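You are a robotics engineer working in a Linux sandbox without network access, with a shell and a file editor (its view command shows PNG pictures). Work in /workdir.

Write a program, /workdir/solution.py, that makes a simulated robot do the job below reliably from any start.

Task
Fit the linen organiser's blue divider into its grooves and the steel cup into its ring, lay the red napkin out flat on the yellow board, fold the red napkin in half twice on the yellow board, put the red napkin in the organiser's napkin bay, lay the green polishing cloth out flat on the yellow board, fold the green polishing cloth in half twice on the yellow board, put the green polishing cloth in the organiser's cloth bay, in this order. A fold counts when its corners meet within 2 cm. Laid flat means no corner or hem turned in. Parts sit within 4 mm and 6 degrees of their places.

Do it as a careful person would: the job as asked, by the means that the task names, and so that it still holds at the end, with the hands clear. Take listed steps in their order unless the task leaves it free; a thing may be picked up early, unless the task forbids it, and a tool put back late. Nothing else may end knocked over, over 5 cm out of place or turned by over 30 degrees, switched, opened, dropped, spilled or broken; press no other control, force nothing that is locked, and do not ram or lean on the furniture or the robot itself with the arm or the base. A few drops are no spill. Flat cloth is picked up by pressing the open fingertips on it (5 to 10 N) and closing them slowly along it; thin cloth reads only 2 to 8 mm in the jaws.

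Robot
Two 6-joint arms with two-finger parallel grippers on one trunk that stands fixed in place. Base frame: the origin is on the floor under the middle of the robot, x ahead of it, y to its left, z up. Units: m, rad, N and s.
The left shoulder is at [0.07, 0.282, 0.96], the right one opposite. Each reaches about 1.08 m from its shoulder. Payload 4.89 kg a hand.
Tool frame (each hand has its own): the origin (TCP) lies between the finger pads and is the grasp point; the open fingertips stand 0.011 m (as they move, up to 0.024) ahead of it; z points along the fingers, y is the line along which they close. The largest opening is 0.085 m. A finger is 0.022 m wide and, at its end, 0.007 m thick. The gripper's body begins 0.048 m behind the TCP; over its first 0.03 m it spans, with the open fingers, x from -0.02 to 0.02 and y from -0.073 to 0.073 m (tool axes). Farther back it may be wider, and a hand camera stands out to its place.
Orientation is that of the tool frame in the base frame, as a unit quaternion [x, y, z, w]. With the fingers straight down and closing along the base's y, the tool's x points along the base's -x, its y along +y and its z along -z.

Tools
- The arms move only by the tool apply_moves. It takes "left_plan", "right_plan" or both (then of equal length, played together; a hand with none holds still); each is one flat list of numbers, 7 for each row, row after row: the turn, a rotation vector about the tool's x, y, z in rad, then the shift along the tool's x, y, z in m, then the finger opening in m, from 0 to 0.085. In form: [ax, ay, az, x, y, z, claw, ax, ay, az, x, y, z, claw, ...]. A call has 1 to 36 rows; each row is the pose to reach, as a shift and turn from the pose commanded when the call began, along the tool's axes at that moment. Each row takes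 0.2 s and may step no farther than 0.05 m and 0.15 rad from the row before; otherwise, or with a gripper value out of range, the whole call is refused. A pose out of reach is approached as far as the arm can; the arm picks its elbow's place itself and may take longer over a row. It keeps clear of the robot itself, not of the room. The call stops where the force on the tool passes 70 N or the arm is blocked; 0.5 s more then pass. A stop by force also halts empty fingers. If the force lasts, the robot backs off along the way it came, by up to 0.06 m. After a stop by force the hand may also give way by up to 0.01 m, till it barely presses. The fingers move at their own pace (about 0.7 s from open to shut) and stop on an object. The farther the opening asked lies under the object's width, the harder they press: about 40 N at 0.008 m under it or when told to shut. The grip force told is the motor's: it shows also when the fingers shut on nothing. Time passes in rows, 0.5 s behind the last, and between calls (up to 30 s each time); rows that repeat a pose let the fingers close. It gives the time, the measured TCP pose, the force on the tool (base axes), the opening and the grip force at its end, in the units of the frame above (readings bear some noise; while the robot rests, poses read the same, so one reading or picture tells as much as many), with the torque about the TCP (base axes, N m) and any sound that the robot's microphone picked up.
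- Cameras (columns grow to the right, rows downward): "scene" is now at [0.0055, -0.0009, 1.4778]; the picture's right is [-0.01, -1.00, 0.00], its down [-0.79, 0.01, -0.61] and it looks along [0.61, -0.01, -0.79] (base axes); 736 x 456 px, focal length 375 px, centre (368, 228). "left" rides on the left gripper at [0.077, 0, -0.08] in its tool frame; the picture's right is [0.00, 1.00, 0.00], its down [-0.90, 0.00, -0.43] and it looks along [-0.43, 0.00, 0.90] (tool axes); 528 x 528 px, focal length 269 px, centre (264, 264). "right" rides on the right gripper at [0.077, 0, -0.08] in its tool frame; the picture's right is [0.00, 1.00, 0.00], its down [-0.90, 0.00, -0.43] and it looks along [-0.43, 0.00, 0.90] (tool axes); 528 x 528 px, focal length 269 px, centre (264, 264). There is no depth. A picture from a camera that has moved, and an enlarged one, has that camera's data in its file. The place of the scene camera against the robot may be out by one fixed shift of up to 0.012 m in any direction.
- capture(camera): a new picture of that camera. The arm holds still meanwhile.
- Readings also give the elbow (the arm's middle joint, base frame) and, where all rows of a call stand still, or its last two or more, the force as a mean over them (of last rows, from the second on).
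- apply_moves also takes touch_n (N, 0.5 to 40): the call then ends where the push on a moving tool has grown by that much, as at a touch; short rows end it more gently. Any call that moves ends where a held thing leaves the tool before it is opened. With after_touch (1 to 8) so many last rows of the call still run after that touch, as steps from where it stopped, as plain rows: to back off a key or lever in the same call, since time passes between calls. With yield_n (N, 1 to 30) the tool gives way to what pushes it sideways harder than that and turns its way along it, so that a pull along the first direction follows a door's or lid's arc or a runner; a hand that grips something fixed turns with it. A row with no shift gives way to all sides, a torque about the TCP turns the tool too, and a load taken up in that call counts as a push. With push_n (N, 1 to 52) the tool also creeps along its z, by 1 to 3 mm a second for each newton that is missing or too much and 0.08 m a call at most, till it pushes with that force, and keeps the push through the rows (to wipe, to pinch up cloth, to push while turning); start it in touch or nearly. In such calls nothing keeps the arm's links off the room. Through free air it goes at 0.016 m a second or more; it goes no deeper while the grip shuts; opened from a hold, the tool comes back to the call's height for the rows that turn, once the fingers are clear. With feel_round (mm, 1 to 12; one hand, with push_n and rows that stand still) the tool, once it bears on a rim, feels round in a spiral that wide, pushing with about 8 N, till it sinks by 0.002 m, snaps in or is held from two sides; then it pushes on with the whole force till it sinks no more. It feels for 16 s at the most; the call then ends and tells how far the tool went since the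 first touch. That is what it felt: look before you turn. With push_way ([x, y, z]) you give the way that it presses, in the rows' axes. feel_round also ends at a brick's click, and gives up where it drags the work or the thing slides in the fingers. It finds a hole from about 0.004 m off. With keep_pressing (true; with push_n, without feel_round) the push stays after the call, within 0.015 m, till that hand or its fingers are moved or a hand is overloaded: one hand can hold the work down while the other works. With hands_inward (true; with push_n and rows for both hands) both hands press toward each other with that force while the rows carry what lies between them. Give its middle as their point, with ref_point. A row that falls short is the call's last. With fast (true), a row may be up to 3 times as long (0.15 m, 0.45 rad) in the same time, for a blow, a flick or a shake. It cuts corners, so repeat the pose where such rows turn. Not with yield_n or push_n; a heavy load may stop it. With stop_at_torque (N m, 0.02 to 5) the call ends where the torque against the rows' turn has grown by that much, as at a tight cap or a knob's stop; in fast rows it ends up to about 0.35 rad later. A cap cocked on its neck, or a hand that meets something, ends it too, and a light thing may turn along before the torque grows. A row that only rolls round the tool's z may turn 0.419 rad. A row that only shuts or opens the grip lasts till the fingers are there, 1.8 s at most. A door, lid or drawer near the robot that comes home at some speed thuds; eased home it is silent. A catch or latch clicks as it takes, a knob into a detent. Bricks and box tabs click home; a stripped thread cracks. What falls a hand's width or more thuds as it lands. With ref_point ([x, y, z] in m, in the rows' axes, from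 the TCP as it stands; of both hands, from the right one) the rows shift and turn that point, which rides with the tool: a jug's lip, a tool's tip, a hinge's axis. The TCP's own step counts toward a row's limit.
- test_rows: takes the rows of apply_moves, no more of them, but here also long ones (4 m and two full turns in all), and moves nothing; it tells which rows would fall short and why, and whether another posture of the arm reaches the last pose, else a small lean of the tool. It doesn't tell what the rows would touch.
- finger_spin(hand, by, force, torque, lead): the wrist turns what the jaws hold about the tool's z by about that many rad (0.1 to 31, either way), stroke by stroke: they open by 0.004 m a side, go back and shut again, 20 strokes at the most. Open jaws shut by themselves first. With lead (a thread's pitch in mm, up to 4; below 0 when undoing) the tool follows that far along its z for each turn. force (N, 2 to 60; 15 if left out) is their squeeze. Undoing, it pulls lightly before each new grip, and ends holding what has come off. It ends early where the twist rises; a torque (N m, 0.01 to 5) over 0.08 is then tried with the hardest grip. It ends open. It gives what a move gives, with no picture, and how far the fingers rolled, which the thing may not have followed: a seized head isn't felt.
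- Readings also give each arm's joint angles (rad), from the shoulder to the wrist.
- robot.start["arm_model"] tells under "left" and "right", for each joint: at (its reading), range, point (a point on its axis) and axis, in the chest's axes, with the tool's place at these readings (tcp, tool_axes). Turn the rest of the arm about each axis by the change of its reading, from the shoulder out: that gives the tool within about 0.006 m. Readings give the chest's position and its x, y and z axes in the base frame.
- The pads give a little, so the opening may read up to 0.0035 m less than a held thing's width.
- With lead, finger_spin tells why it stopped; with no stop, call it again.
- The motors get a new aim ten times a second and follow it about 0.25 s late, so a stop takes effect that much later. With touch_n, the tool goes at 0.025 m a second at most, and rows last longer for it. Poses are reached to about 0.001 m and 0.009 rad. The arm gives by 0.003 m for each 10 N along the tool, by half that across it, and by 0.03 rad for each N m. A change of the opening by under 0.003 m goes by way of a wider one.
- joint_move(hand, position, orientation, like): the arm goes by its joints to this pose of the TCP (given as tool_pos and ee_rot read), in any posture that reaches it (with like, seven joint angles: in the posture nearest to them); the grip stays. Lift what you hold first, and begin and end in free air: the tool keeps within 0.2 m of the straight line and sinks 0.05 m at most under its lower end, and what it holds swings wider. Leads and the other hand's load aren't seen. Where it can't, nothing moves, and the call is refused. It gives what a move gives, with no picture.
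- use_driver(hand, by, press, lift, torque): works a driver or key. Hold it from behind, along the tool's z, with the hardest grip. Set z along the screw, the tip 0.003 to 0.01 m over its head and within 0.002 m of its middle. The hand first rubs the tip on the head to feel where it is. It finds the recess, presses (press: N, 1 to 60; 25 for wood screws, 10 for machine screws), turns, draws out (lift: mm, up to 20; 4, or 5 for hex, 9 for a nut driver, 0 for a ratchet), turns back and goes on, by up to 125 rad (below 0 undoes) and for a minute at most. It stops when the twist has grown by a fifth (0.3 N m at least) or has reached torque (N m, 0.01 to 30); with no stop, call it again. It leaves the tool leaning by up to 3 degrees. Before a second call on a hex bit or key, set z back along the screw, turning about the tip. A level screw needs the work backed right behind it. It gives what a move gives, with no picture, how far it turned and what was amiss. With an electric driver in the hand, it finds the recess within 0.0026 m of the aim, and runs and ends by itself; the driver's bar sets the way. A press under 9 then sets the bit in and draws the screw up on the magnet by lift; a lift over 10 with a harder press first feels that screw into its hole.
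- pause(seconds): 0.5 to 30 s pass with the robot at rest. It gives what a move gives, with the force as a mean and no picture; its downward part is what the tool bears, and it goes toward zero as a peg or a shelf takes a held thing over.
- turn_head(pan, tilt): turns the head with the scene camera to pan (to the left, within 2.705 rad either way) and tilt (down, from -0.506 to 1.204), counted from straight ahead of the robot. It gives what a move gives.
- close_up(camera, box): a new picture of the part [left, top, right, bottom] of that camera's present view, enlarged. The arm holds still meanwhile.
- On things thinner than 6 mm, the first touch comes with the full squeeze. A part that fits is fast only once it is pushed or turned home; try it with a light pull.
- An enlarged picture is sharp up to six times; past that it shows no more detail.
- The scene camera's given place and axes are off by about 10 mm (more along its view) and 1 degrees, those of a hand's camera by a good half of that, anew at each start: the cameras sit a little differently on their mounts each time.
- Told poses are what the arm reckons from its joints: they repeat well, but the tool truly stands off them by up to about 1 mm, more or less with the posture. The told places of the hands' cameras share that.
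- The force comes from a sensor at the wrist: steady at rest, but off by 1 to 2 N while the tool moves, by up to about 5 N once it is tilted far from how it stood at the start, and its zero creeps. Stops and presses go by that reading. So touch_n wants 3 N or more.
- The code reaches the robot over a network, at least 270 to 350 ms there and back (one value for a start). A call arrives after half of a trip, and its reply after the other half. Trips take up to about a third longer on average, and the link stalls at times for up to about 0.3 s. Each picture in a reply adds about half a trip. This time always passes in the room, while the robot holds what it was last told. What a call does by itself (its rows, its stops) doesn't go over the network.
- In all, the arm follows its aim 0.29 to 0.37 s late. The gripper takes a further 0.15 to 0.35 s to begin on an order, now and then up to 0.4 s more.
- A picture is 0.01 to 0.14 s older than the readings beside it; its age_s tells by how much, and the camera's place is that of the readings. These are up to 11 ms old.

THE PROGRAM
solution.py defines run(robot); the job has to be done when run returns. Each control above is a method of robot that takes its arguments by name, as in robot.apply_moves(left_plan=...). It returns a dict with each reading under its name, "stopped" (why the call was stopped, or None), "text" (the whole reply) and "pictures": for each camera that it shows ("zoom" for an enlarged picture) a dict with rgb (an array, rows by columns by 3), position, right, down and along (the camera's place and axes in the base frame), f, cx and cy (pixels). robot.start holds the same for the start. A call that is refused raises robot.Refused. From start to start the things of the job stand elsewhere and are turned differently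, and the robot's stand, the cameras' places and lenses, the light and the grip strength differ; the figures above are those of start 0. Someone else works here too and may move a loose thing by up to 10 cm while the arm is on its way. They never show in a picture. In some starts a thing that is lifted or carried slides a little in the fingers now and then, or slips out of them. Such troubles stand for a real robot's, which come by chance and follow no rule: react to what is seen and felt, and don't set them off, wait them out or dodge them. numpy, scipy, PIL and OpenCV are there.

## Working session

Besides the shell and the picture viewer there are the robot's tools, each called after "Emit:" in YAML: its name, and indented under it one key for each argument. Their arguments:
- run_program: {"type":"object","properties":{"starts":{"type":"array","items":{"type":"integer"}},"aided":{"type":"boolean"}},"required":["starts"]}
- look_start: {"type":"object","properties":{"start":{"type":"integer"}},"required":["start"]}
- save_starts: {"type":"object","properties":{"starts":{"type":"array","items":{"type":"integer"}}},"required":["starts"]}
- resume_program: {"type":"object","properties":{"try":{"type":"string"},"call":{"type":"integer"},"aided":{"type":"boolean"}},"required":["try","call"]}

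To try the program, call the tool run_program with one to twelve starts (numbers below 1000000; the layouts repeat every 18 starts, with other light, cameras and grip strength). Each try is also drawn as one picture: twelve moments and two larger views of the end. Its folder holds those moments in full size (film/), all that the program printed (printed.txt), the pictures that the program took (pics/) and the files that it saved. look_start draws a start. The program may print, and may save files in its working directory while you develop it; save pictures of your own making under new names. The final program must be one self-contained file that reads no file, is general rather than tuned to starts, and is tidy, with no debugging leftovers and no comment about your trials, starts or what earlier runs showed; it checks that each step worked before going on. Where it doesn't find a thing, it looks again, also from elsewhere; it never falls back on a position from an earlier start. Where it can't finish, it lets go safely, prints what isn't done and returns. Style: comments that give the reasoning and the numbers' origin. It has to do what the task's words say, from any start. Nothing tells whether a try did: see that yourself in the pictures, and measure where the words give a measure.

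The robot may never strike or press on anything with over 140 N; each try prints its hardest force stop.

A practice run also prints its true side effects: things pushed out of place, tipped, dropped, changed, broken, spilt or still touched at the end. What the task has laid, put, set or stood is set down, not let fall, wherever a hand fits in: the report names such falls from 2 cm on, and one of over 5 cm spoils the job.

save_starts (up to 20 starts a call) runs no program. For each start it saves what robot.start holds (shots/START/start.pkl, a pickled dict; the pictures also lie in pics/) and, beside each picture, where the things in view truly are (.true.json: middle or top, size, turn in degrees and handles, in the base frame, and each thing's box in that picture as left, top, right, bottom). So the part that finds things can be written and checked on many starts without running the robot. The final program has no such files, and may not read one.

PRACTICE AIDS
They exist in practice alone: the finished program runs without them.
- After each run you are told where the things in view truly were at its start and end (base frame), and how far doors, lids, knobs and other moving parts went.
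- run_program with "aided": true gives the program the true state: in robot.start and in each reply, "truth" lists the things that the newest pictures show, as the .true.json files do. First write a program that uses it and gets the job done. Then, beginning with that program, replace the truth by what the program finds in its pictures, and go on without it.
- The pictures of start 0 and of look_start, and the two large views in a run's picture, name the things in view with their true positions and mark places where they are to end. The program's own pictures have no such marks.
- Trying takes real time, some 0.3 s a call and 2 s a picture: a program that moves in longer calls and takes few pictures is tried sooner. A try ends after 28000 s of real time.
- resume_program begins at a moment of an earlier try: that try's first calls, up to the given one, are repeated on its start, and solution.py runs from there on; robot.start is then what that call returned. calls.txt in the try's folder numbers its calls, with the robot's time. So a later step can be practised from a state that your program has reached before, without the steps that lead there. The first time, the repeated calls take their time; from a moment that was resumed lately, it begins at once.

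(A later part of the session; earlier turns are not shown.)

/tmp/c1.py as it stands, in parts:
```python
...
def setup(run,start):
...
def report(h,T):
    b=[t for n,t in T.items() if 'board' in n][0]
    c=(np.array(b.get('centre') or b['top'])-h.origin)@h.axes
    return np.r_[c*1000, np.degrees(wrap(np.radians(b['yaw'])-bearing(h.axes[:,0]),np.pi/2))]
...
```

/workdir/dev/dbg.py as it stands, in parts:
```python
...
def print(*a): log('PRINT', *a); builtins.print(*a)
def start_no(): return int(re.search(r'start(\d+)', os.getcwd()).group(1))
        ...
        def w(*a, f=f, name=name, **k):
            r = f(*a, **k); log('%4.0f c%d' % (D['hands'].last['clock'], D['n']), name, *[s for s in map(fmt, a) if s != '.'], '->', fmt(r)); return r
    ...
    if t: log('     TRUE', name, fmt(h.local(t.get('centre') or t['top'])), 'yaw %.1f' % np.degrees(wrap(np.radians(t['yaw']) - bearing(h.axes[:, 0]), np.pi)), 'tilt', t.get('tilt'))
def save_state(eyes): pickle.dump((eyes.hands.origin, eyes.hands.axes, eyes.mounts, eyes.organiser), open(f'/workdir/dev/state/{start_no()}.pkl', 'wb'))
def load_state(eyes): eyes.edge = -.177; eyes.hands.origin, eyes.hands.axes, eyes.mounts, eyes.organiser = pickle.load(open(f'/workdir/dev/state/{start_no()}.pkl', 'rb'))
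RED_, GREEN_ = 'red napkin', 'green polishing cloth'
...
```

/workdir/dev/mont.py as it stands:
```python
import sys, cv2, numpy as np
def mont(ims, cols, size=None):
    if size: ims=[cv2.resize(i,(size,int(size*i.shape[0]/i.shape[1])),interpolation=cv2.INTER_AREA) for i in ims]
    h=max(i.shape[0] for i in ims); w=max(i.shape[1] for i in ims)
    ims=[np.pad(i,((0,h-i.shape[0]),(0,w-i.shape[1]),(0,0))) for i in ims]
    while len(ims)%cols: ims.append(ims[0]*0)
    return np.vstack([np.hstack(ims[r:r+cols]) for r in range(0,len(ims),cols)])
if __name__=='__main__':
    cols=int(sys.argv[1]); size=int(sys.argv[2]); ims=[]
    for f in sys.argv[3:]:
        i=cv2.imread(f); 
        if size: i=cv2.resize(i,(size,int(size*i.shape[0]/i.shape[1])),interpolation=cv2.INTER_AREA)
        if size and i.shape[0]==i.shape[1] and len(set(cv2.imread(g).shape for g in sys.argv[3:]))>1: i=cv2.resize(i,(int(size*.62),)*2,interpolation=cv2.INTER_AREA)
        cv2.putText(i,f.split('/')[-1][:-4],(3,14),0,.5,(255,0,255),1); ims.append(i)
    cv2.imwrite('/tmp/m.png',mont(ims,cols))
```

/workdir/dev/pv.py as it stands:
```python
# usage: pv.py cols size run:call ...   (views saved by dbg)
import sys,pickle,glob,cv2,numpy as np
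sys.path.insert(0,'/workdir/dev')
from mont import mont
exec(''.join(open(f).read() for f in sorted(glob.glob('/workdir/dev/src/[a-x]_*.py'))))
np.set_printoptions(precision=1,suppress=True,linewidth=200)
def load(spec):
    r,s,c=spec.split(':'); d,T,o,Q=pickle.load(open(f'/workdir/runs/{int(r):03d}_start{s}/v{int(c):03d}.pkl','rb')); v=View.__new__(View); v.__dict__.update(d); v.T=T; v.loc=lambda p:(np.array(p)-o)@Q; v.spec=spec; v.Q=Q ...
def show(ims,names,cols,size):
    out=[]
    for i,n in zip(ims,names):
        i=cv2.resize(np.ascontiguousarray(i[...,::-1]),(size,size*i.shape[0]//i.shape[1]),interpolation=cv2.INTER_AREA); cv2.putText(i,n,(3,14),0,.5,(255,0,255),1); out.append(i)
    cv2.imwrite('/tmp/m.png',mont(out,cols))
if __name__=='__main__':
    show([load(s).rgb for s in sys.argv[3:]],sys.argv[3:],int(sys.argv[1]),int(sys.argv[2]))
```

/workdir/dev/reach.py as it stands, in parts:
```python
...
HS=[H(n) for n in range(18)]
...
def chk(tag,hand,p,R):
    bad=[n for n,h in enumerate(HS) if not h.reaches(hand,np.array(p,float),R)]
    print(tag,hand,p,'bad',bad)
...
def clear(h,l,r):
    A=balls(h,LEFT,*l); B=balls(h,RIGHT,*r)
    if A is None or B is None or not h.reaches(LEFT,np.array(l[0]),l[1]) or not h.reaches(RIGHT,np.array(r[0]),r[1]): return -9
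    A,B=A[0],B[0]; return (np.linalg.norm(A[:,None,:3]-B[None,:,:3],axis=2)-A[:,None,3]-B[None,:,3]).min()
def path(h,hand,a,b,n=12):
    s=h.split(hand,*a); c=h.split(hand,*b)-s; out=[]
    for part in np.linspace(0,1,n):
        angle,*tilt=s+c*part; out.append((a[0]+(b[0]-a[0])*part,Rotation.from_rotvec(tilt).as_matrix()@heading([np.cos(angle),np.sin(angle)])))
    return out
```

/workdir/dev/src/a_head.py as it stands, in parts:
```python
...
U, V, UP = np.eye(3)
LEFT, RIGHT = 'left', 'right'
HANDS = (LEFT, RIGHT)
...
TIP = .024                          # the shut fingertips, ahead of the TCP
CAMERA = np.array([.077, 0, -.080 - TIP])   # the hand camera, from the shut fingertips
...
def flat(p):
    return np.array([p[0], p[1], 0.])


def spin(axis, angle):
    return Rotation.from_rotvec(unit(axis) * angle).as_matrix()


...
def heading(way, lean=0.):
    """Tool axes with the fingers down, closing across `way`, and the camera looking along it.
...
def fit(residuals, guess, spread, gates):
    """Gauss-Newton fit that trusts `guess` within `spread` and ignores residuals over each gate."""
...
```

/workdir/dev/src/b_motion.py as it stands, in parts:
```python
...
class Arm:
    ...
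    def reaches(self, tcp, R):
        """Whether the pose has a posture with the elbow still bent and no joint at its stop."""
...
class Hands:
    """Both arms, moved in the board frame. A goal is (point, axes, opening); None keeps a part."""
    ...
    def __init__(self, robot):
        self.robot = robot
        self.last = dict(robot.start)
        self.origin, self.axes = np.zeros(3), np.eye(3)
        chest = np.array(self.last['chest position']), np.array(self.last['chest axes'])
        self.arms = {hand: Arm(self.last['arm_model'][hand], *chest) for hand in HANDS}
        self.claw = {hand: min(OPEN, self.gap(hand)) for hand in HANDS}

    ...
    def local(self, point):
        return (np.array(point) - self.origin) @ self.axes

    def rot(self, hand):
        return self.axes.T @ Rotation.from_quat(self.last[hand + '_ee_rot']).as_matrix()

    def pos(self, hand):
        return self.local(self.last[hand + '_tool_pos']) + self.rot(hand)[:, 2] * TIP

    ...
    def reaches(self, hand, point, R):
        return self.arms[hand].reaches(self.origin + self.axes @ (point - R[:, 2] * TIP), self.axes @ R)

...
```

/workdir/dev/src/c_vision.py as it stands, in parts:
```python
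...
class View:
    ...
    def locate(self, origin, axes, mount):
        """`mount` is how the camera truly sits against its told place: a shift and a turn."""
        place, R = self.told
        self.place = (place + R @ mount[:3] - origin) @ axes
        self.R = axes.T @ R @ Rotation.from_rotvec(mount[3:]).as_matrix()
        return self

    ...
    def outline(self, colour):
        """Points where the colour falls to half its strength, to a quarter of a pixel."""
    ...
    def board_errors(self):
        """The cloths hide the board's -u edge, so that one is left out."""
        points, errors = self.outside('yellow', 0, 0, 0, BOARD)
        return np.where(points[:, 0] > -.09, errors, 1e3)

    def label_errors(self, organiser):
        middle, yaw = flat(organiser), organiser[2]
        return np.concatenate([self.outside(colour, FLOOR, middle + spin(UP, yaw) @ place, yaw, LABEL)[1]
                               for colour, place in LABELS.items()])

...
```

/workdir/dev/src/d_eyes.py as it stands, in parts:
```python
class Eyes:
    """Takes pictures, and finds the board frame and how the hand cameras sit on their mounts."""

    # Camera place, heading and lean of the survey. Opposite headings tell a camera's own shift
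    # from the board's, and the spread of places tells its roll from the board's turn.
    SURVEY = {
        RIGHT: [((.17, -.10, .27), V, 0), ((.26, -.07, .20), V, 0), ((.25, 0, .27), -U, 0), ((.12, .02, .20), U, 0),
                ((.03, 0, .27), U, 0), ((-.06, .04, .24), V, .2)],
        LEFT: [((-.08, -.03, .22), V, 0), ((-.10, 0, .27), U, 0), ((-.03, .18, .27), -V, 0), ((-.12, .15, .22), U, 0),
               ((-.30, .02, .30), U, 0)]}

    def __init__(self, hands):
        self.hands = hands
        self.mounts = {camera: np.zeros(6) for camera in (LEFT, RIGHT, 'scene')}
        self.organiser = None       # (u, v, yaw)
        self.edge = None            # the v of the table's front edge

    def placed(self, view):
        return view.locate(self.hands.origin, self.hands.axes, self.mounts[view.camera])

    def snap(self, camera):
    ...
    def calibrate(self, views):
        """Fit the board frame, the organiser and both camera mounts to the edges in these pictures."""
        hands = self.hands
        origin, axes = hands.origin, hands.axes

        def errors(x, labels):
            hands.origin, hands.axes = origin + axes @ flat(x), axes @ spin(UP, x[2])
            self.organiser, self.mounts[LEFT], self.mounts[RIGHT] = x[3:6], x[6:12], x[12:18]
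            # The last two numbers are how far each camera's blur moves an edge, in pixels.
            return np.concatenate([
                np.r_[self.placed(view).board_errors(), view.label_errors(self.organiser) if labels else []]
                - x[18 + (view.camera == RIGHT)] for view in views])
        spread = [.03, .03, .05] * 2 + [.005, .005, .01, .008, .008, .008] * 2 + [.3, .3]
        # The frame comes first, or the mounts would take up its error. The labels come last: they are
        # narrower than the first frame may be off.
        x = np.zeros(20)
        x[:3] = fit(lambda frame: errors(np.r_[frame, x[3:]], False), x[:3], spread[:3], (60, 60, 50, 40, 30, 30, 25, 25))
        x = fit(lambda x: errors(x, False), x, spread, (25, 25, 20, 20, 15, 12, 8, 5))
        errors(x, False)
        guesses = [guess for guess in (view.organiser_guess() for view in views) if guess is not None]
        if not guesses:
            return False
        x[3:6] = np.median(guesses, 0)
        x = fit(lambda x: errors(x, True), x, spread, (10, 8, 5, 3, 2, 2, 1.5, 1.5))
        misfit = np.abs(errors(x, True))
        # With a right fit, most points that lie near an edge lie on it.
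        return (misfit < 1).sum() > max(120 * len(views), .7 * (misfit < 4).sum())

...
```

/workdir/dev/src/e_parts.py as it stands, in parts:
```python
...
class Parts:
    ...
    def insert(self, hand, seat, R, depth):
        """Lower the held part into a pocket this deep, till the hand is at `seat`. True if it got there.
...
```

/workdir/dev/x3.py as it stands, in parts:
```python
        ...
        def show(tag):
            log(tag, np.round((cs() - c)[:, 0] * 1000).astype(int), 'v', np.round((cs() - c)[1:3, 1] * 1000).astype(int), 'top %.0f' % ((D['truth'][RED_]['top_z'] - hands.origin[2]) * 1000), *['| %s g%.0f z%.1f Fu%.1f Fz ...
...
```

```bash
cd /workdir/dev; cat > /tmp/c3.py <<'EOF'
import sys; sys.path.insert(0,'/tmp')
from c1 import *
for run,start in ((48,154),(55,157),(38,134),(38,127),(48,152)):
    h,e,views,T=setup(run,start)
    e.calibrate(views); print(start,'survey',report(h,T),e.mounts[LEFT]*1000,e.mounts[RIGHT]*1000)
    extra=[]
    for f in sorted(glob.glob(f'/workdir/runs/{run:03d}_start{start}/v0[3-4]*.pkl')):
        v=load(f'{run}:{start}:{int(f[-7:-4])}'); v.outlines={}
        if v.camera==LEFT and int(f[-7:-4])<46 and not any(np.allclose(v.told[0],w.told[0]) for w in views): extra.append(v)
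    e.calibrate(views+extra); print('   +%d     '%len(extra),report(h,T),e.mounts[LEFT]*1000,e.mounts[RIGHT]*1000)
    print('    ',[((abs(r)<1).sum(),(abs(r)<4).sum()) for r in (np.r_[e.placed(v).board_errors(),v.label_errors(e.organiser)] for v in views[6:]+extra)].__str__().replace('np.int64',''))
    if start==154: show([v.rgb for v in views[6:]+extra],[str(i) for i in range(20)],5,300)
EOF
python3 /tmp/c3.py; cat reach.py
```

```text
154 survey [-1.3  0.6  0.3 -0. ] [-2.7  0.7  5.7 -6.7  1.5  4.9] [ 2.1  0.2  9.4 -1.5  0.2 -9.9]
   +4      [-1.2  0.1  0.3  0.2] [ 2.6 -3.1  1.7 -9.1 -6.9 11.5] [ 2.4  0.1  9.4 -1.9 -1.1 -7.7]
     [((57), (58)), ((103), (196)), ((108), (173)), ((73), (150)), ((90), (135)), ((36), (169)), ((98), (135)), ((116), (126)), ((163), (277))]
157 survey [ 0.5  0.7  1.1 -0. ] [ 0.7  3.8  0.1 -6.6  4.4 17.9] [ 4.5  7.3 -4.  -7.2  2.3  0.7]
   +4      [0.5 0.2 1.1 0.1] [ 5.   2.8 -0.2 -8.4 -3.6 19. ] [ 4.7  7.2 -4.  -7.6  1.7  1.8]
     [((57), (66)), ((170), (204)), ((189), (198)), ((90), (159)), ((103), (113)), ((105), (180)), ((79), (124)), ((89), (90)), ((231), (280))]
134 survey [-0.9  1.3  0.3 -0.1] [-0.7 -0.  -7.  -5.  -0.2  4.4] [ -2.2   7.   -0.5  -0.9 -11.5  -6.7]
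   +4      [-0.8  0.8  0.3  0.1] [  0.8  -4.3 -10.4  -9.7  -1.9   7.1] [ -1.9   7.   -0.5  -1.1 -12.6  -5.2]
     [((57), (63)), ((80), (204)), ((102), (192)), ((103), (133)), ((79), (104)), ((94), (175)), ((121), (157)), ((122), (136)), ((131), (244))]
127 survey [-0.3  0.2  0.3 -0.2] [ -1.5   1.6 -10.1   5.5  -5.5  -8.6] [  0.5  -0.1 -10.8 -10.4  -3.6  -2.5]
   +4      [-0.1  0.3  0.3 -0.2] [ -2.1   1.1 -10.    4.7  -4.2  -9. ] [  0.6  -0.2 -10.9 -10.6  -3.9  -2.4]
     [((66), (70)), ((165), (195)), ((197), (200)), ((114), (121)), ((81), (91)), ((166), (183)), ((142), (154)), ((122), (125)), ((41), (262))]
152 survey [-0.1 -0.1 -0.1 -0.2] [-0.3 -4.3 15.5  9.4  1.1  2.2] [  3.7   2.3  -6.9   5.8 -10.5  -8.9]
   +4      [-0.3  0.1 -0.1 -0.2] [-0.6 -3.7 16.4  9.5  1.4  3.6] [  3.5   2.5  -6.7   6.2 -10.1  -9.7]
     [((56), (71)), ((221), (231)), ((108), (217)), ((144), (163)), ((139), (148)), ((164), (172)), ((102), (137)), ((146), (152)), ((101), (260))]
import sys; sys.path.insert(0,'/workdir/dev')
from pv import *
import json
def H(n):
    class R: start=pickle.load(open(f'/workdir/shots/{n}/start.pkl','rb'))
    h=Hands(R); t=[x for x in json.load(open(f'/workdir/shots/{n}/pics/000_scene.true.json'))['things'] if x['name']=='yellow board'][0]
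    h.origin=np.array(t['centre'] if 'centre' in t else t['top']); h.axes=spin(UP,-np.pi/4); return h
HS=[H(n) for n in range(18)]
def rolled(cam,way,a): return spin(np.cross(-UP,way),a)@heading(cam)
def chk(tag,hand,p,R):
    bad=[n for n,h in enumerate(HS) if not h.reaches(hand,np.array(p,float),R)]
    print(tag,hand,p,'bad',bad)
def ik(h,hand,point,R):
    arm=h.arms[hand]; tcp=h.origin+h.axes@(point-R[:,2]*TIP); R=h.axes@R; angles=arm.rest.copy()
    for _ in range(60):
        at,turned,points,axes=arm.forward(angles)
        error=np.r_[tcp-at,Rotation.from_matrix(R@turned.T).as_rotvec()*.3]
        if np.linalg.norm(error)<3e-4: return angles,h.local(points),axes@h.axes
        J=np.c_[np.cross(axes,at-points),axes*.3].T
        step=J.T@np.linalg.solve(J@J.T+1e-4*np.eye(6),error); angles+=step*min(1,.5/np.abs(step).max()); angles[2]=max(angles[2],.02)
def rolled(cam,way,a,lean=0): return spin(np.cross(-UP,way),a)@heading(cam,lean)
def balls(h,hand,point,R):
    s=ik(h,hand,np.array(point,float),R)
    if s is None: return None
    a,p,ax=s; wc=np.array(point)-R[:,2]*WRIST; n=unit(p[1]-p[0]); out=[]
    for A,B,r in ((p[0]-UP*.15,p[0],.07),(p[0],p[1]+n*.02,.06),(p[1],p[2]+n*.131,.055),(p[2]+n*.15,p[2],.055),(p[2],p[3],.04),(p[3]-n*.02,p[4],.04),(p[4]-unit(wc-p[4])*.01,wc,.04),(wc-R[:,2]*.02,point-R[:,2]*.09,.042)):
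        out+=[np.r_[A+(B-A)*t,r] for t in np.linspace(0,1,12)]
    return np.array(out),a
def clear(h,l,r):
    A=balls(h,LEFT,*l); B=balls(h,RIGHT,*r)
    if A is None or B is None or not h.reaches(LEFT,np.array(l[0]),l[1]) or not h.reaches(RIGHT,np.array(r[0]),r[1]): return -9
    A,B=A[0],B[0]; return (np.linalg.norm(A[:,None,:3]-B[None,:,:3],axis=2)-A[:,None,3]-B[None,:,3]).min()
def path(h,hand,a,b,n=12):
    s=h.split(hand,*a); c=h.split(hand,*b)-s; out=[]
    for part in np.linspace(0,1,n):
        angle,*tilt=s+c*part; out.append((a[0]+(b[0]-a[0])*part,Rotation.from_rotvec(tilt).as_matrix()@heading([np.cos(angle),np.sin(angle)])))
    return out
```

View /tmp/m.png

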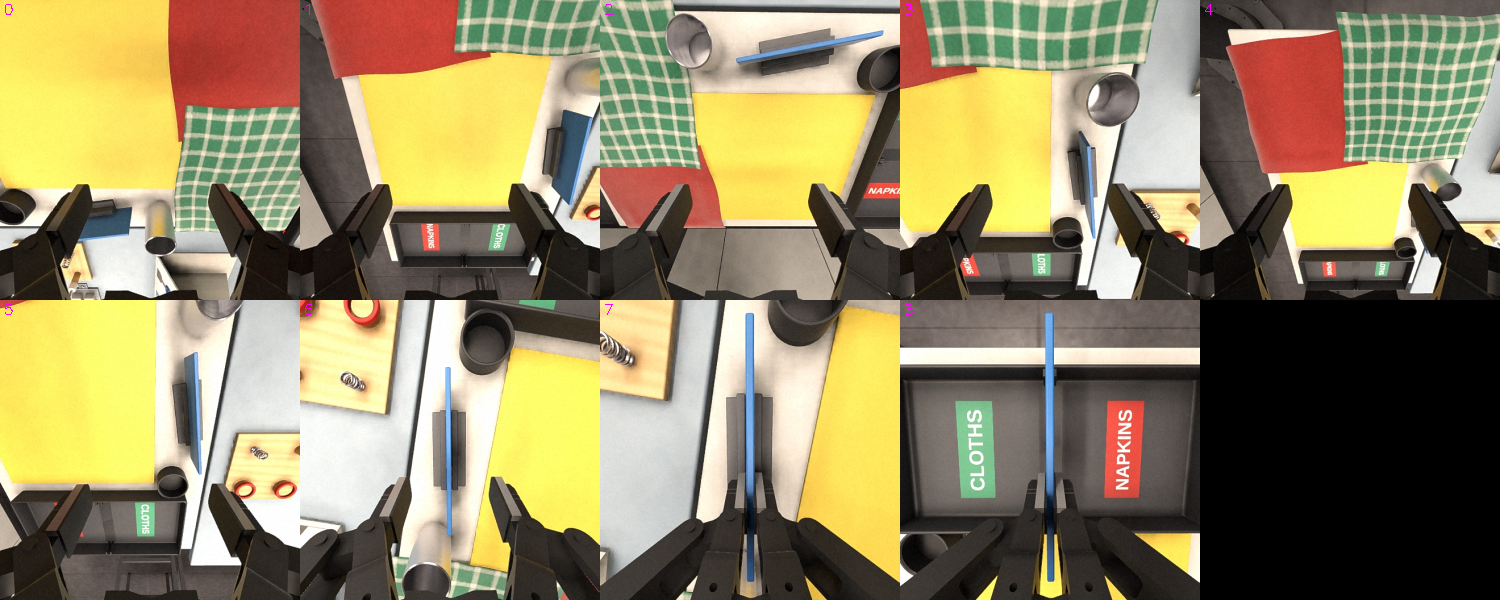

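```bash
cd /workdir/dev; cat > /tmp/c4.py <<'EOF'
import sys; sys.path.insert(0,'/tmp')
from c1 import *
def cal2(self, views, free):
        hands = self.hands
        origin, axes = hands.origin, hands.axes
        f0={id(v):v.f for v in views}; raw={id(v):{c:v.outline(c).copy() for c in ('yellow','red','green')} for v in views}
        def errors(x):
            hands.origin, hands.axes = origin + axes @ flat(x), axes @ spin(UP, x[2])
            self.organiser, self.mounts[LEFT], self.mounts[RIGHT] = x[3:6], x[6:12], x[12:18]
            out=[]
            for view in views:
                k=int(view.camera==RIGHT); view.f=f0[id(view)]*(1+x[26+k])
                for c,p in raw[id(view)].items():
                    d=(p-view.centre)/view.f; view.outlines[c]=view.centre+view.f*d*(1+x[28+k]*(d*d).sum(1,keepdims=True))
                self.placed(view)
                if not k:
                    T=Rotation.from_rotvec(x[23:26]).as_matrix(); view.place=T@view.place+x[20:23]; view.R=T@view.R
                out.append(np.r_[view.board_errors(), view.label_errors(self.organiser)]- x[18 + k])
            return np.concatenate(out)
        spread = np.array([.03, .03, .05] * 2 + [.005, .005, .01, .008, .008, .008] * 2 + [.3, .3]+[1e-7]*10)
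        for i,s in free.items(): spread[i]=s
        x=np.zeros(30); x[3:6]=self.organiser; x[6:12]=self.mounts[LEFT]; x[12:18]=self.mounts[RIGHT]; x0=x.copy()
        x = fit(errors, x, spread, (10, 8, 5, 3, 3,2, 2, 1.5, 1.5))
        m = np.abs(errors(x)); print('   ',(m<.5).sum(),(m<1).sum(),(m<4).sum(),x[6:12]*1000,x[20:]*1000); errors(x0); hands.origin,hands.axes=origin,axes
for run,start in ((48,154),(55,157),(38,134),(38,127)):
    h,e,views,T=setup(run,start)
    e.calibrate(views); print(start)
    extra=[]
    for f in sorted(glob.glob(f'/workdir/runs/{run:03d}_start{start}/v0[3-4]*.pkl')):
        v=load(f'{run}:{start}:{int(f[-7:-4])}'); v.outlines={}
        if v.camera==LEFT and int(f[-7:-4])<46 and not any(np.allclose(v.told[0],w.told[0]) for w in views): extra.append(v)
    for free in ({}, {20:.003,21:.003,22:.003},{20:.003,21:.003,22:.003,23:.005,24:.005,25:.005},{26:.02,27:.02,28:.02,29:.02}): cal2(e,views+extra,free)
EOF
python3 /tmp/c4.py
```

```text
154
    1936 2417 2981 [  3.7  -3.7   2.8 -10.2  -8.8  11.3] [ 0. -0.  0.  0.  0.  0. -0.  0. -0.  0.]
    2601 2943 3060 [ 0.1 -0.6  3.8 -5.3 -0.2  5.3] [ 2.  -2.2 -0.6  0.   0.   0.   0.   0.  -0.  -0. ]
    2707 2961 3061 [-0.1 -0.8  3.6 -6.3  0.3  5.2] [ 1.9 -2.6 -1.   4.   0.7  1.2  0.   0.   0.  -0. ]
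    1935 2405 2990 [  4.3  -4.6   1.5 -15.3 -10.3  11.5] [ 0.  -0.   0.   0.   0.   0.  12.3  5.4  2.9  0. ]
157
    2106 2672 3002 [ 5.1  2.8 -0.1 -8.4 -3.9 19.2] [ 0. -0.  0. -0.  0. -0.  0.  0. -0.  0.]
    2542 2860 3001 [ 2.8  3.4 -0.5 -5.5  2.  16. ] [ 0.8 -1.3  0.3  0.   0.   0.   0.   0.  -0.   0. ]
    2655 2877 3001 [ 2.8  2.8 -0.2 -6.8  2.1 16.7] [ 0.8 -1.9  0.5  3.4  2.7  3.6  0.   0.   0.   0. ]
    2179 2672 3003 [  5.1   2.   -1.4 -10.9  -3.7  19.4] [ 0.  -0.   0.  -0.   0.  -0.   5.9  2.7  0.6  4.2]
134
    2145 2490 2993 [  0.9  -4.3 -10.4  -9.7  -2.1   7. ] [ 0. -0.  0.  0. -0.  0.  0.  0. -0.  0.]
    2598 2870 3020 [ 1.  -1.3 -6.8 -3.4 -0.9  5.3] [ 1.9 -1.3  1.   0.   0.   0.   0.   0.  -0.   0. ]
    2663 2879 3023 [ 0.8 -1.3 -7.1 -3.5 -0.3  5.7] [ 2.  -1.5  0.9  2.   2.4  1.4  0.   0.   0.   0. ]
    2114 2501 3004 [ 1.  -3.9 -8.9 -7.8 -2.2  6.7] [ 0.  -0.   0.   0.  -0.  -0.  -6.9  6.2 -3.1  2. ]
127
    2292 2666 2991 [ -2.1   1.1 -10.    4.7  -4.2  -9.1] [ 0.  0.  0.  0. -0.  0.  0.  0. -0.  0.]
    2515 2833 2997 [-1.6  1.6 -9.3  6.6 -6.3 -5. ] [ 1.4  0.9  0.7  0.   0.   0.   0.   0.  -0.   0. ]
    2670 2867 2997 [-1.6  1.4 -9.   6.5 -6.4 -3.7] [ 1.6  0.2  1.1  0.8  2.7  5.3  0.   0.  -0.   0. ]
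    2309 2740 2990 [ -2.4   0.  -13.3   1.   -4.   -8.4] [ 0.   0.   0.   0.  -0.   0.   9.2  3.6 -6.  -0.6]
```

```bash
cd /workdir/dev; python3 - <<'EOF'
from reach import *
for place,way,lean in (((.14,.04,.22),-U,-.35),((.16,.06,.2),-U,-.35),((.18,.06,.2),-U,-.35),((.10,.10,.17),-U,-.2),((.08,.02,.20),U,.2),((.06,.08,.18),V,0)):
    R=heading(way,lean); p=np.array(place)-R@CAMERA; chk(str(place),LEFT,np.round(p,3),R)
EOF
```

```text
(0.14, 0.04, 0.22) left [0.1 0.  0.1] bad []
(0.16, 0.06, 0.2) left [0.1 0.1 0.1] bad []
(0.18, 0.06, 0.2) left [0.1 0.1 0.1] bad [5, 7]
(0.1, 0.1, 0.17) left [0.  0.1 0.1] bad []
(0.08, 0.02, 0.2) left [0.2 0.  0.1] bad [0, 1, 5, 7, 8, 9, 11, 14]
(0.06, 0.08, 0.18) left [0.1 0.2 0.1] bad [0, 5, 7, 8, 14]
```

```bash
cd /workdir/dev; python3 - <<'EOF'
import re
p='src/b_motion.py'; s=open(p).read()
s=s.replace("""        self.origin, self.axes = np.zeros(3), np.eye(3)
""","""        self.origin, self.axes = np.zeros(3), np.eye(3)
        self.offset = {hand: np.zeros(3) for hand in HANDS}     # where a tool truly stands, from its reading
""")
s=s.replace("self.local(self.last[hand + '_tool_pos']) + self.rot(hand)[:, 2] * TIP","self.local(self.last[hand + '_tool_pos']) + self.offset[hand] + self.rot(hand)[:, 2] * TIP")
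open(p,'w').write(s)
p='src/d_eyes.py'; s=open(p).read()
s=s.replace("""        return view.locate(self.hands.origin, self.hands.axes, self.mounts[view.camera])
""","""        hands = self.hands
        origin = hands.origin - hands.axes @ hands.offset.get(view.camera, np.zeros(3))
        return view.locate(origin, hands.axes, self.mounts[view.camera])
""")
s=s.replace("""((-.03, .18, .27), -V, 0), ((-.12, .15, .22), U, 0),
               ((-.30, .02, .30), U, 0)]}""","""((-.03, .18, .27), -V, 0), ((.15, .05, .21), -U, -.35),
               ((-.12, .15, .22), U, 0), ((-.30, .02, .30), U, 0)]}""")
s=s.replace("""            # The last two numbers are how far""","""            hands.offset[LEFT] = flat(x[20:])       # the arms may differ by 2 mm; the right one sets the frame
            # Two numbers are how far""")
s=s.replace("+ [.3, .3]\n","+ [.3, .3, .002, .002]\n").replace("x = np.zeros(20)","x = np.zeros(len(spread))")
open(p,'w').write(s)
p='dbg.py'; s=open(p).read()
s=s.replace("eyes.mounts, eyes.organiser), open","eyes.mounts, eyes.organiser, eyes.hands.offset, eyes.edge), open")
s=s.replace("def load_state(eyes): eyes.edge = -.177; eyes.hands.origin, eyes.hands.axes, eyes.mounts, eyes.organiser = pickle.load(open(f'/workdir/dev/state/{start_no()}.pkl', 'rb'))",
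"def load_state(eyes): eyes.hands.origin, eyes.hands.axes, eyes.mounts, eyes.organiser, eyes.hands.offset, eyes.edge = (pickle.load(open(f'/workdir/dev/state/{start_no()}.pkl', 'rb')) + (eyes.hands.offset, -.177))[:6]")
open(p,'w').write(s)
EOF
for s in 144 152; do echo == $s; grep -a -A200 "RES red flat" ../runs/055_start$s/log.txt | grep -av "present\|as much" | cut -c1-130 | head -60; done
```

```text
== 144
RES red flat c127 246 351 top 3
  c131 slide -117,-198,-15 133,-198,-14 132,51,1 -115,48,1 top 3
     seen -109,-192 129,-189 132,51 -112,48
  c138 scoop -115,-199,13 133,-198,-14 131,50,1 -116,47,1 top 13 l 2.0
  c143 scoop -115,-189,24 130,-200,12 131,47,1 -118,42,1 top 24 l 1.6 r 2.0
     seen -111,-61 33,-68 17,16 -109,20
     seen -13,-70 135,-59 139,21 -25,18
  c150 draw_out -114,-64,1 133,-65,1 134,-63,1 -114,-59,1 top 14
     seen -112,-64 135,-62 144,66 -114,63
RES red f1 c153 5 2 -1,-5 -1,-2 top 14
  c158 slide -15,54,1 -16,-192,-7 -13,-192,-11 -10,55,1 top 15
     seen -13,-189 109,-196 111,57 -15,54
  c164 slide -11,51,2 -9,-195,-8 -6,-193,-13 -6,51,1 top 13
     seen -6,-191 116,-198 114,55 -10,52
  c170 scoop -11,50,2 -7,-198,2 -5,-198,0 -5,49,1 top 13 r 2.3
     seen -14,-63 118,-64 115,21 -9,20
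  c176 draw_out -17,-65,1 -19,-57,2 -15,-57,2 -2,-70,2 top 23
     seen -15,-63 109,-68 117,57 -12,58
RES red f2 c178 21 -4,-3 -6,5 -2,5 11,-8 top 23
  c182 slide -13,-196,-12 -16,-190,-4 -10,-190,-7 2,-200,-13 top 22
     seen -14,-188 109,-201 117,-78 -12,-81
  c188 scoop -11,-200,1 -15,-195,6 -11,-194,3 5,-203,7 top 22 r 3.6
RES red bay c199 33 -4,-13 -7,14 -1,11 12,-13 top 24
     seen -402,-8 -166,-5 -157,258 -398,254
  c206 slide -407,29,-47 -180,5,-3 -153,265,-3 -404,277,-32 top 1
     seen -398,21 -183,-2 -146,259 -412,247
  c213 slide -413,41,-28 -166,9,-3 -123,257,-3 -379,298,-15 top 6
 521 c213 arch [-152.0,147.0,0.0] -0.1408 -> None
     seen -414,29 -169,2 -130,252 -389,262
  c219 slide -331,-73,-3 -81,-138,1 -32,117,1 -254,174,-3 top 27
     seen -337,-81 -84,-134 -35,113 -265,171
  c225 slide -129,-124,1 131,-134,1 141,125,1 -114,137,1 top 9
     seen -127,-120 130,-130 139,124 -109,134
RES gre flat c228 255 364 top 9
  c232 slide -123,-199,-15 138,-197,-15 138,57,1 -118,59,1 top 8
     seen -124,-204 132,-198 135,56 -115,57
  c239 scoop -119,-201,15 138,-197,-16 138,57,1 -120,55,1 top 15 l 2.0
  c244 scoop -121,-190,27 134,-202,14 135,54,1 -124,50,1 top 27 l 2.0 r 2.0
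     seen -119,-60 22,-70 15,18 -114,27
     seen -20,-83 137,-62 143,28 -31,19
  c251 draw_out -116,-68,2 140,-66,2 139,-70,1 -120,-59,1 top 18
     seen -113,-65 141,-64 149,61 -116,67
RES gre f1 c254 11 4 4,-10 1,4 top 18
  c259 slide -19,62,2 -15,-194,-5 -17,-193,-6 -9,67,1 top 18
     seen -21,-193 122,-195 113,68 -15,62
  c265 slide -14,58,2 -10,-198,-7 -13,-195,-11 -5,61,1 top 18
     seen -18,-196 124,-196 119,62 -11,58
  c271 scoop -15,56,2 -10,-200,6 -12,-198,4 -5,60,1 top 18 r 3.2
     seen -34,-55 111,-69 119,28 -17,28
  c277 draw_out -37,-57,1 -31,-48,5 -32,-46,3 -15,-71,2 top 25
     seen -33,-56 101,-63 111,57 -19,67
RES gre f2 c279 30 -8,-2 -2,8 -4,9 14,-15 top 25
  c283 slide -21,-201,-12 -17,-191,-1 -18,-191,-3 2,-210,-16 top 24
     seen -27,-206 124,-209 117,-78 -7,-76
  c289 scoop -18,-207,6 -17,-194,8 -18,-194,6 4,-210,20 top 24 r 4.4
     c292 TEXT right hand out of reach, approached as far as the arm can: row 18 (row 18: joint 3 at its end (1 is at the shoulder
     c293 TEXT right hand out of reach, approached as far as the arm can: row 4 (row 4: joint 3 at its end (1 is at the shoulder);
     c299 TEXT right hand out of reach, approached as far as the arm can: row 12 (row 12: joint 3 at its end (1 is at the shoulder
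RES gre bay c300 48 -18,7 -2,5 0,3 21,-15 top 49
== 152
RES red flat c140 247 347 top 4
  c144 slide -117,-199,-20 131,-197,-10 130,51,1 -118,46,1 top 3
     seen -107,-187 128,-189 128,51 -117,45
  c151 scoop -114,-202,17 132,-197,-10 130,51,1 -119,43,1 top 17 l 2.1
  c156 scoop -115,-189,27 129,-201,13 127,46,1 -122,39,1 top 27 l 1.5 r 1.5
     seen -116,-58 41,-65 37,7 -112,20
     seen -21,-68 130,-60 135,21 -26,15
  c163 draw_out -120,-61,2 125,-68,1 131,-63,1 -118,-58,1 top 15
     seen -119,-60 130,-61 141,62 -116,66
RES red f1 c166 4 8 -2,-4 -6,-5 top 15
  c171 slide -15,56,2 -16,-189,-5 -11,-193,-12 -11,54,1 top 14
     seen -12,-187 108,-198 110,56 -15,55
  c177 scoop -16,53,2 -15,-194,1 -9,-198,3 -12,50,1 top 14 r 2.7
     seen -25,-65 106,-71 108,18 -16,20
  c183 draw_out -26,-67,1 -31,-52,2 -25,-59,2 -14,-70,2 top 24
     seen -25,-65 103,-67 110,50 -17,58
RES red f2 c185 25 -2,-5 -7,10 -1,3 10,-8 top 24
  c189 slide -16,-199,-15 -23,-188,-3 -16,-193,-8 -3,-202,-16 top 22
     seen -21,-186 97,-205 114,-85 -14,-82
  c195 slide -9,-199,-14 -16,-188,-3 -9,-193,-7 5,-201,-14 top 22
     seen -6,-193 107,-200 117,-78 -11,-80
  c201 scoop -6,-204,2 -16,-191,3 -9,-195,4 6,-204,8 top 23 r 3.9
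RES red bay c212 31 0,-7 -10,10 -2,3 12,-6 top 22
     seen -396,46 -136,7 -76,258 -337,275
  c219 slide -314,-88,-3 -83,-145,1 -2,96,1 -250,166,-3 top 14
     seen -322,-95 -83,-148 -7,97 -261,162
  c225 slide -122,-135,1 134,-125,1 136,130,1 -124,126,1 top 8
     seen -120,-133 133,-121 130,131 -123,124
RES gre flat c228 255 360 top 8
  c232 slide -120,-200,-16 140,-194,-13 142,57,1 -116,58,1 top 3
     seen -123,-204 135,-196 139,56 -114,57
  c239 scoop -116,-203,16 141,-194,-13 142,56,1 -119,54,1 top 16 l 2.1
  c244 scoop -116,-191,28 138,-199,12 137,54,1 -122,48,1 top 28 l 2.1 r 2.1
     seen -122,-57 21,-68 36,6 -115,28
     seen -13,-83 135,-64 140,29 -25,25
  c251 draw_out -118,-65,2 139,-68,2 137,-70,1 -123,-57,1 top 17
     seen -117,-63 137,-66 144,59 -118,71
RES gre f1 c254 10 3 4,-9 2,2 top 17
  c259 slide -18,58,2 -13,-199,-6 -14,-196,-10 -10,62,1 top 17
     seen -20,-206 121,-195 113,65 -18,58
  c265 scoop -18,54,2 -11,-199,8 -14,-198,4 -9,59,1 top 17 r 3.3
     seen -32,-59 109,-72 111,20 -18,28
  c271 draw_out -34,-60,1 -28,-52,5 -29,-52,4 -15,-71,2 top 23
     seen -31,-59 100,-68 111,56 -19,65
RES gre f2 c273 24 -7,-1 -1,7 -3,7 11,-13 top 23
  c277 slide -19,-198,-11 -16,-190,0 -16,-190,-2 0,-207,-12 top 22
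     seen -27,-204 119,-211 117,-76 -14,-79
  c283 scoop -18,-202,7 -16,-192,11 -16,-192,9 1,-207,18 top 22 r 5.1
     c286 TEXT right hand out of reach, approached as far as the arm can: row 16 (row 16: joint 3 at its end (1 is at the shoulder
     c287 TEXT right hand out of reach, approached as far as the arm can: row 1 (row 1: joint 3 at its end (1 is at the shoulder);
     c293 TEXT right hand out of reach, approached as far as the arm can: row 5 (row 5: joint 3 at its end (1 is at the shoulder);
RES gre bay c294 30 -9,-3 -4,7 -3,7 16,-11 top 43
```

```bash
cd /workdir/dev; ls ../runs/055_start144/v1[5-9]*.pkl ../runs/055_start144/v2[5-9]*.pkl ../runs/055_start144/v3*.pkl | xargs -n1 basename | tr '\n' ' '; python3 pv.py 4 396 55:144:153 55:144:173 55:144:178 55:144:199 55:144:254 55:144:274 55:144:279 55:144:300
```

```text
v153.pkl v160.pkl v166.pkl v173.pkl v178.pkl v184.pkl v190.pkl v193.pkl v195.pkl v199.pkl v254.pkl v261.pkl v267.pkl v274.pkl v279.pkl v285.pkl v291.pkl v294.pkl v296.pkl v300.pkl 
```

View /tmp/m.png

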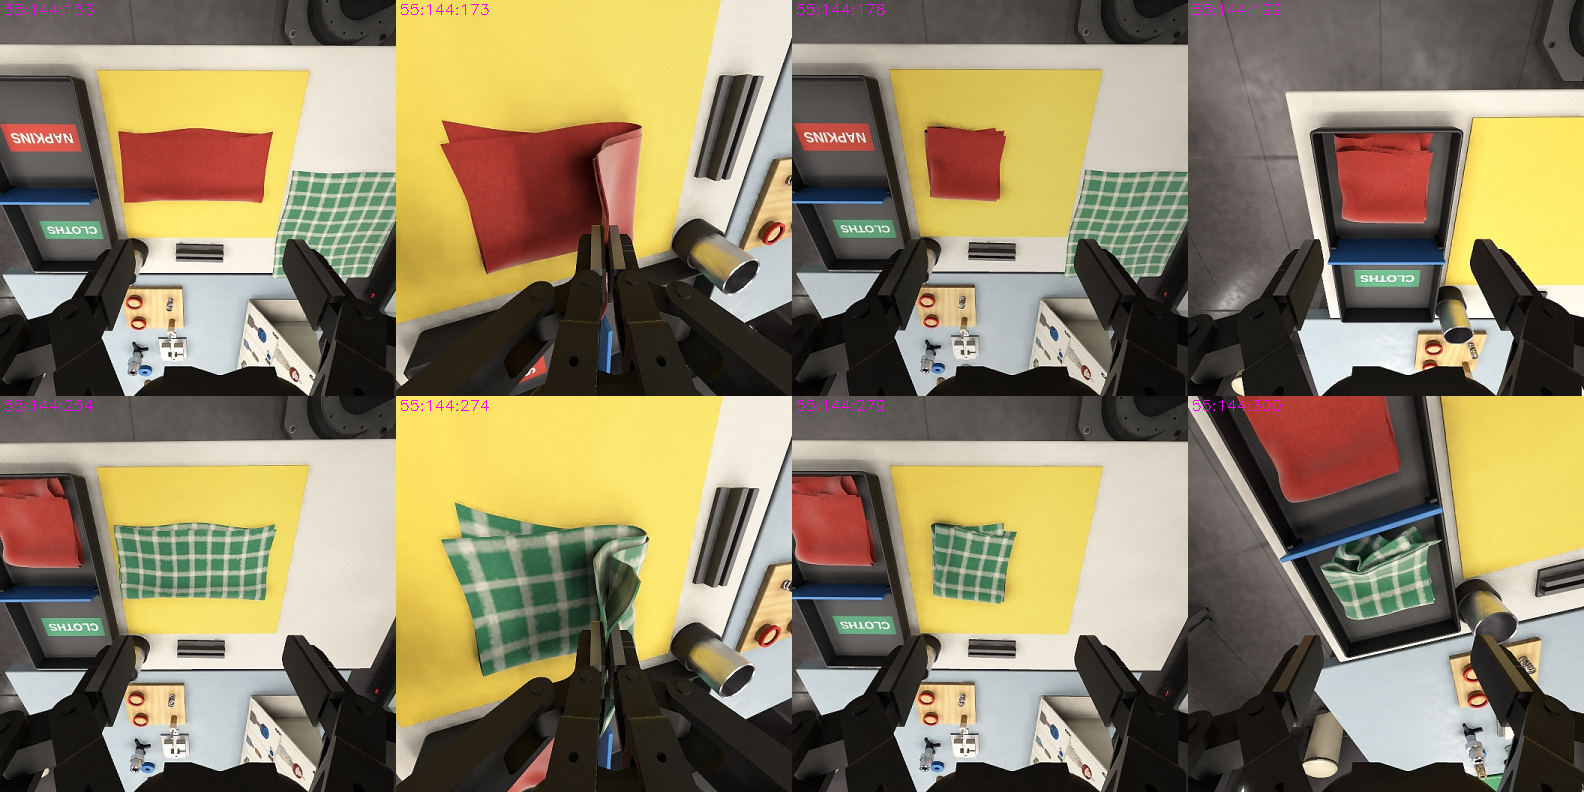

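```bash
cd /workdir/dev; python3 - <<'EOF'
from pv import *
for s,cs,n in ((144,(184,190,193,195,199),'red napkin'),(152,(197,203,206,208,212),'red napkin'),(144,(166,173,178),'red napkin'),(144,(267,274,279),'green polishing cloth')):
  for c in cs:
    try: v=load(f'55:{s}:{c}')
    except Exception as e: print(c,'-'); continue
    t=v.T[n]; print(s,c,*['%d,%d,%d'%tuple((x*1000).round()) for x in v.loc(t['own_corners'])],'cam',(v.place*1000).round(), 'top',round((v.loc([0,0,t['top_z']])[2])*1000))
print(t.keys())
EOF
python3 pv.py 3 528 55:144:190 55:144:193 55:144:195
```

```text
144 184 -13,-196,-12 -16,-190,-4 -10,-190,-7 2,-200,-13 cam [   6. -110.  337.] top 22
144 190 -9,-158,190 -15,-144,192 -10,-147,189 5,-154,195 cam [ -36. -188.  268.] top 199
144 193 204,-58,107 197,-45,110 202,-46,107 216,-55,113 cam [175. -89. 185.] top 117
144 195 202,-89,41 197,-86,38 202,-86,36 216,-90,44 cam [ 176. -129.  114.] top 44
144 199 201,-134,14 198,-108,8 204,-110,9 217,-134,11 cam [ 258. -169.  269.] top 24
152 197 -9,-199,-14 -16,-188,-3 -9,-193,-7 5,-201,-14 cam [  -3. -110.  347.] top 22
152 203 -4,-159,191 -15,-138,189 -8,-145,191 6,-151,198 cam [ -27. -181.  278.] top 198
152 206 203,-60,111 192,-40,108 200,-45,111 215,-52,118 cam [180. -82. 198.] top 118
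152 208 207,-105,37 193,-86,33 200,-90,38 217,-98,43 cam [ 181. -123.  126.] top 48
152 212 207,-133,2 197,-116,17 205,-123,11 219,-133,3 cam [ 254. -169.  277.] top 22
144 166 -11,51,2 -9,-195,-8 -6,-193,-13 -6,51,1 cam [   5. -110.  339.] top 13
144 173 -17,-65,1 -7,11,84 -5,11,83 -2,-68,1 cam [-28. -17. 164.] top 88
144 178 -17,-65,1 -19,-57,2 -15,-57,2 -2,-70,2 cam [   6. -111.  339.] top 23
144 267 -14,58,2 -10,-198,-7 -13,-195,-11 -5,61,1 cam [   4. -109.  339.] top 18
144 274 -37,-56,1 -7,27,94 -12,9,86 -15,-70,2 cam [-41. -20. 164.] top 94
144 279 -37,-57,1 -31,-48,5 -32,-46,3 -15,-71,2 cam [   5. -108.  339.] top 25
dict_keys(['name', 'centre', 'corners', 'top_z', 'own_corners', 'lies_open'])
```

View /tmp/m.png

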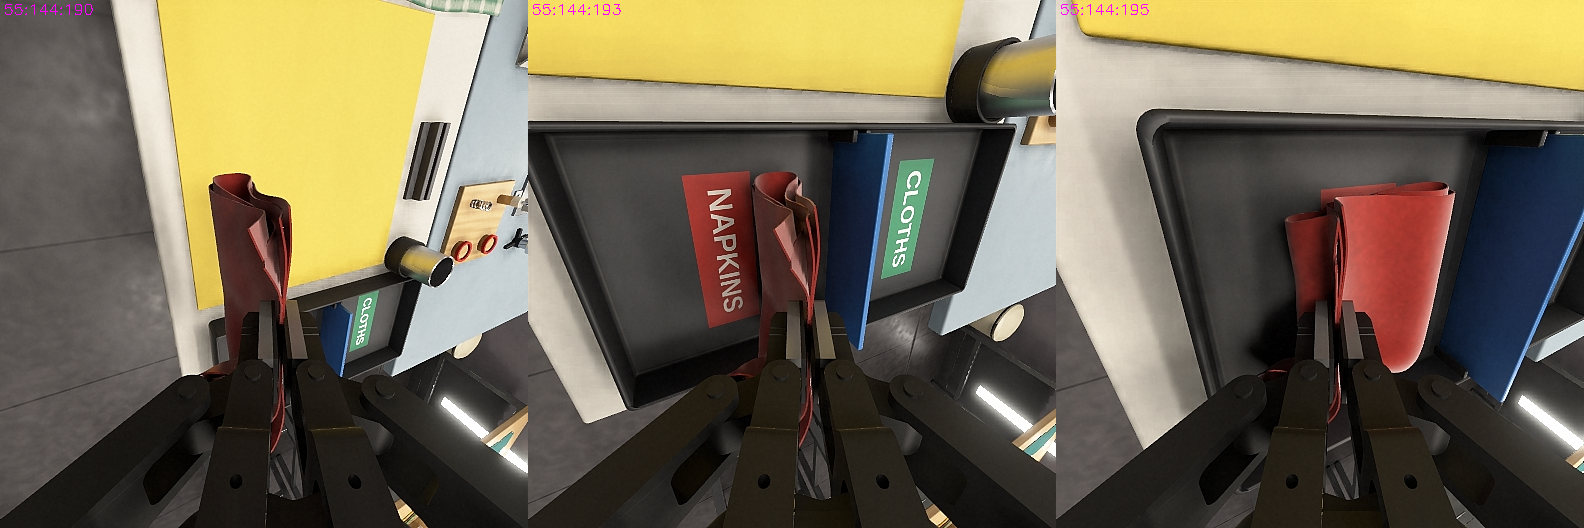

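```bash
cd /workdir/dev; python3 - <<'EOF'
from reach import *
import reach
def rl(r): return spin(U,r)@heading(U)
def bad(hand,p,R): return [n for n,h in enumerate(HS) if not h.reaches(hand,np.array(p,float),R)]
for hand in (RIGHT,LEFT):
  for u in (-.08,-.02):
    for v in (.03,-.03):
        print(hand,u,v,[(r,bad(hand,(u,v,.015),rl(r))) for r in (-.3,-.6,-.9)])
for u in (-.08,-.05,-.02,.02): print('left scoop',u,bad(LEFT,(u,-.18,0),rl(1.)),bad(LEFT,(u,-.205,-.02),rl(1.)))
print(np.array([1000*h.local(h.arms[RIGHT].points[0]) for h in HS]).round().tolist())
print(np.array([1000*h.local(h.arms[LEFT].points[0]) for h in HS]).round().tolist())
EOF
```

```text
right -0.08 0.03 [(-0.3, [10]), (-0.6, [1, 6, 8, 9, 10, 13, 17]), (-0.9, [0, 1, 2, 3, 4, 6, 8, 9, 10, 12, 13, 14, 15, 17])]
right -0.08 -0.03 [(-0.3, []), (-0.6, [10]), (-0.9, [0, 1, 2, 3, 6, 8, 9, 10, 12, 13, 14, 15, 17])]
right -0.02 0.03 [(-0.3, [10]), (-0.6, [0, 1, 2, 6, 8, 9, 10, 13, 14, 17]), (-0.9, [0, 1, 2, 3, 4, 6, 8, 9, 10, 12, 13, 14, 15, 17])]
right -0.02 -0.03 [(-0.3, []), (-0.6, [8, 10]), (-0.9, [0, 1, 2, 3, 6, 8, 9, 10, 12, 13, 14, 15, 17])]
left -0.08 0.03 [(-0.3, []), (-0.6, []), (-0.9, [])]
left -0.08 -0.03 [(-0.3, []), (-0.6, []), (-0.9, [])]
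left -0.02 0.03 [(-0.3, []), (-0.6, []), (-0.9, [])]
left -0.02 -0.03 [(-0.3, []), (-0.6, []), (-0.9, [])]
left scoop -0.08 [] []
left scoop -0.05 [] [5, 7]
left scoop -0.02 [5, 7] [5, 7]
left scoop 0.02 [5, 7, 11] [5, 7, 11]
[[-228.0, -707.0, 216.0], [-177.0, -757.0, 216.0], [-177.0, -708.0, 216.0], [-128.0, -708.0, 216.0], [-178.0, -658.0, 216.0], [-278.0, -607.0, 216.0], [-78.0, -758.0, 216.0], [-278.0, -607.0, 216.0], [-227.0, -758.0, 216.0], [-178.0, -757.0, 216.0], [-127.0, -808.0, 216.0], [-227.0, -608.0, 216.0], [-128.0, -708.0, 216.0], [-128.0, -757.0, 216.0], [-227.0, -707.0, 216.0], [-128.0, -708.0, 216.0], [-177.0, -607.0, 216.0], [-78.0, -758.0, 216.0]]
[[-822.0, -113.0, 216.0], [-771.0, -163.0, 216.0], [-771.0, -114.0, 216.0], [-722.0, -114.0, 216.0], [-772.0, -64.0, 216.0], [-872.0, -14.0, 216.0], [-672.0, -164.0, 216.0], [-872.0, -14.0, 216.0], [-821.0, -164.0, 216.0], [-772.0, -163.0, 216.0], [-721.0, -214.0, 216.0], [-821.0, -14.0, 216.0], [-722.0, -114.0, 216.0], [-722.0, -163.0, 216.0], [-821.0, -113.0, 216.0], [-722.0, -114.0, 216.0], [-771.0, -13.0, 216.0], [-672.0, -164.0, 216.0]]
```

```bash
cd /workdir/dev; python3 - <<'EOF'
from reach import *
def rl(r): return spin(U,r)@heading(U)
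for name,r in (('make_way .12',((.12,.03,.15),rl(.9))),('.2',((.2,.0,.15),rl(.9))),('.2,-.1',((.2,-.1,.15),rl(.6))),('park',Hands.PARKS[RIGHT]),('.25,-.2 V',((.25,-.2,.19),heading(V)))):
  for u in (-.1,-.065):
    print(name,u,[round(1000*min(clear(h,l,r) for l in (((u,-.205,-.02),rl(1.)),((u,-.205,.1),rl(1.)),((u,-.07,.1),rl(0)),((u,.03,.015),rl(-.9))))) for h in HS])
EOF
```

```text
make_way .12 -0.1 [50, 82, 52, 58, 19, 17, 78, 17, 76, 82, 99, -5, 58, 81, 50, 58, -16, 78]
make_way .12 -0.065 [61, 83, 56, 59, 28, -9000, 87, -9000, 82, 82, 90, 19, 59, 88, 61, 59, -2, 87]
.2 -0.1 [43, 76, 49, 43, 12, -3, 73, -3, 73, 76, 94, -20, 43, 71, 43, 43, -27, 72]
.2 -0.065 [50, 80, 50, 54, 16, -9000, 77, -9000, 74, 80, 101, -1, 54, 83, 49, 54, -16, 77]
.2,-.1 -0.1 [70, 109, 72, 67, 31, 20, 101, 20, 105, 109, 135, 0, 68, 103, 70, 67, -12, 101]
.2,-.1 -0.065 [81, 112, 77, 79, 40, -9000, 110, -9000, 112, 112, 146, 24, 79, 116, 81, 79, 3, 110]
park -0.1 [121, 122, 111, 107, 61, 70, 122, 70, 122, 122, 122, 37, 108, 122, 121, 107, 11, 122]
park -0.065 [92, 92, 92, 92, 79, -9000, 92, -9000, 92, 92, 92, 65, 92, 92, 92, 92, 34, 92]
.25,-.2 V -0.1 [72, 111, 76, 73, 35, 24, 106, 24, 104, 111, 139, 6, 73, 108, 72, 73, -6, 106]
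.25,-.2 V -0.065 [84, 115, 81, 84, 46, -9000, 117, -9000, 111, 115, 150, 30, 84, 121, 84, 84, 10, 117]
```

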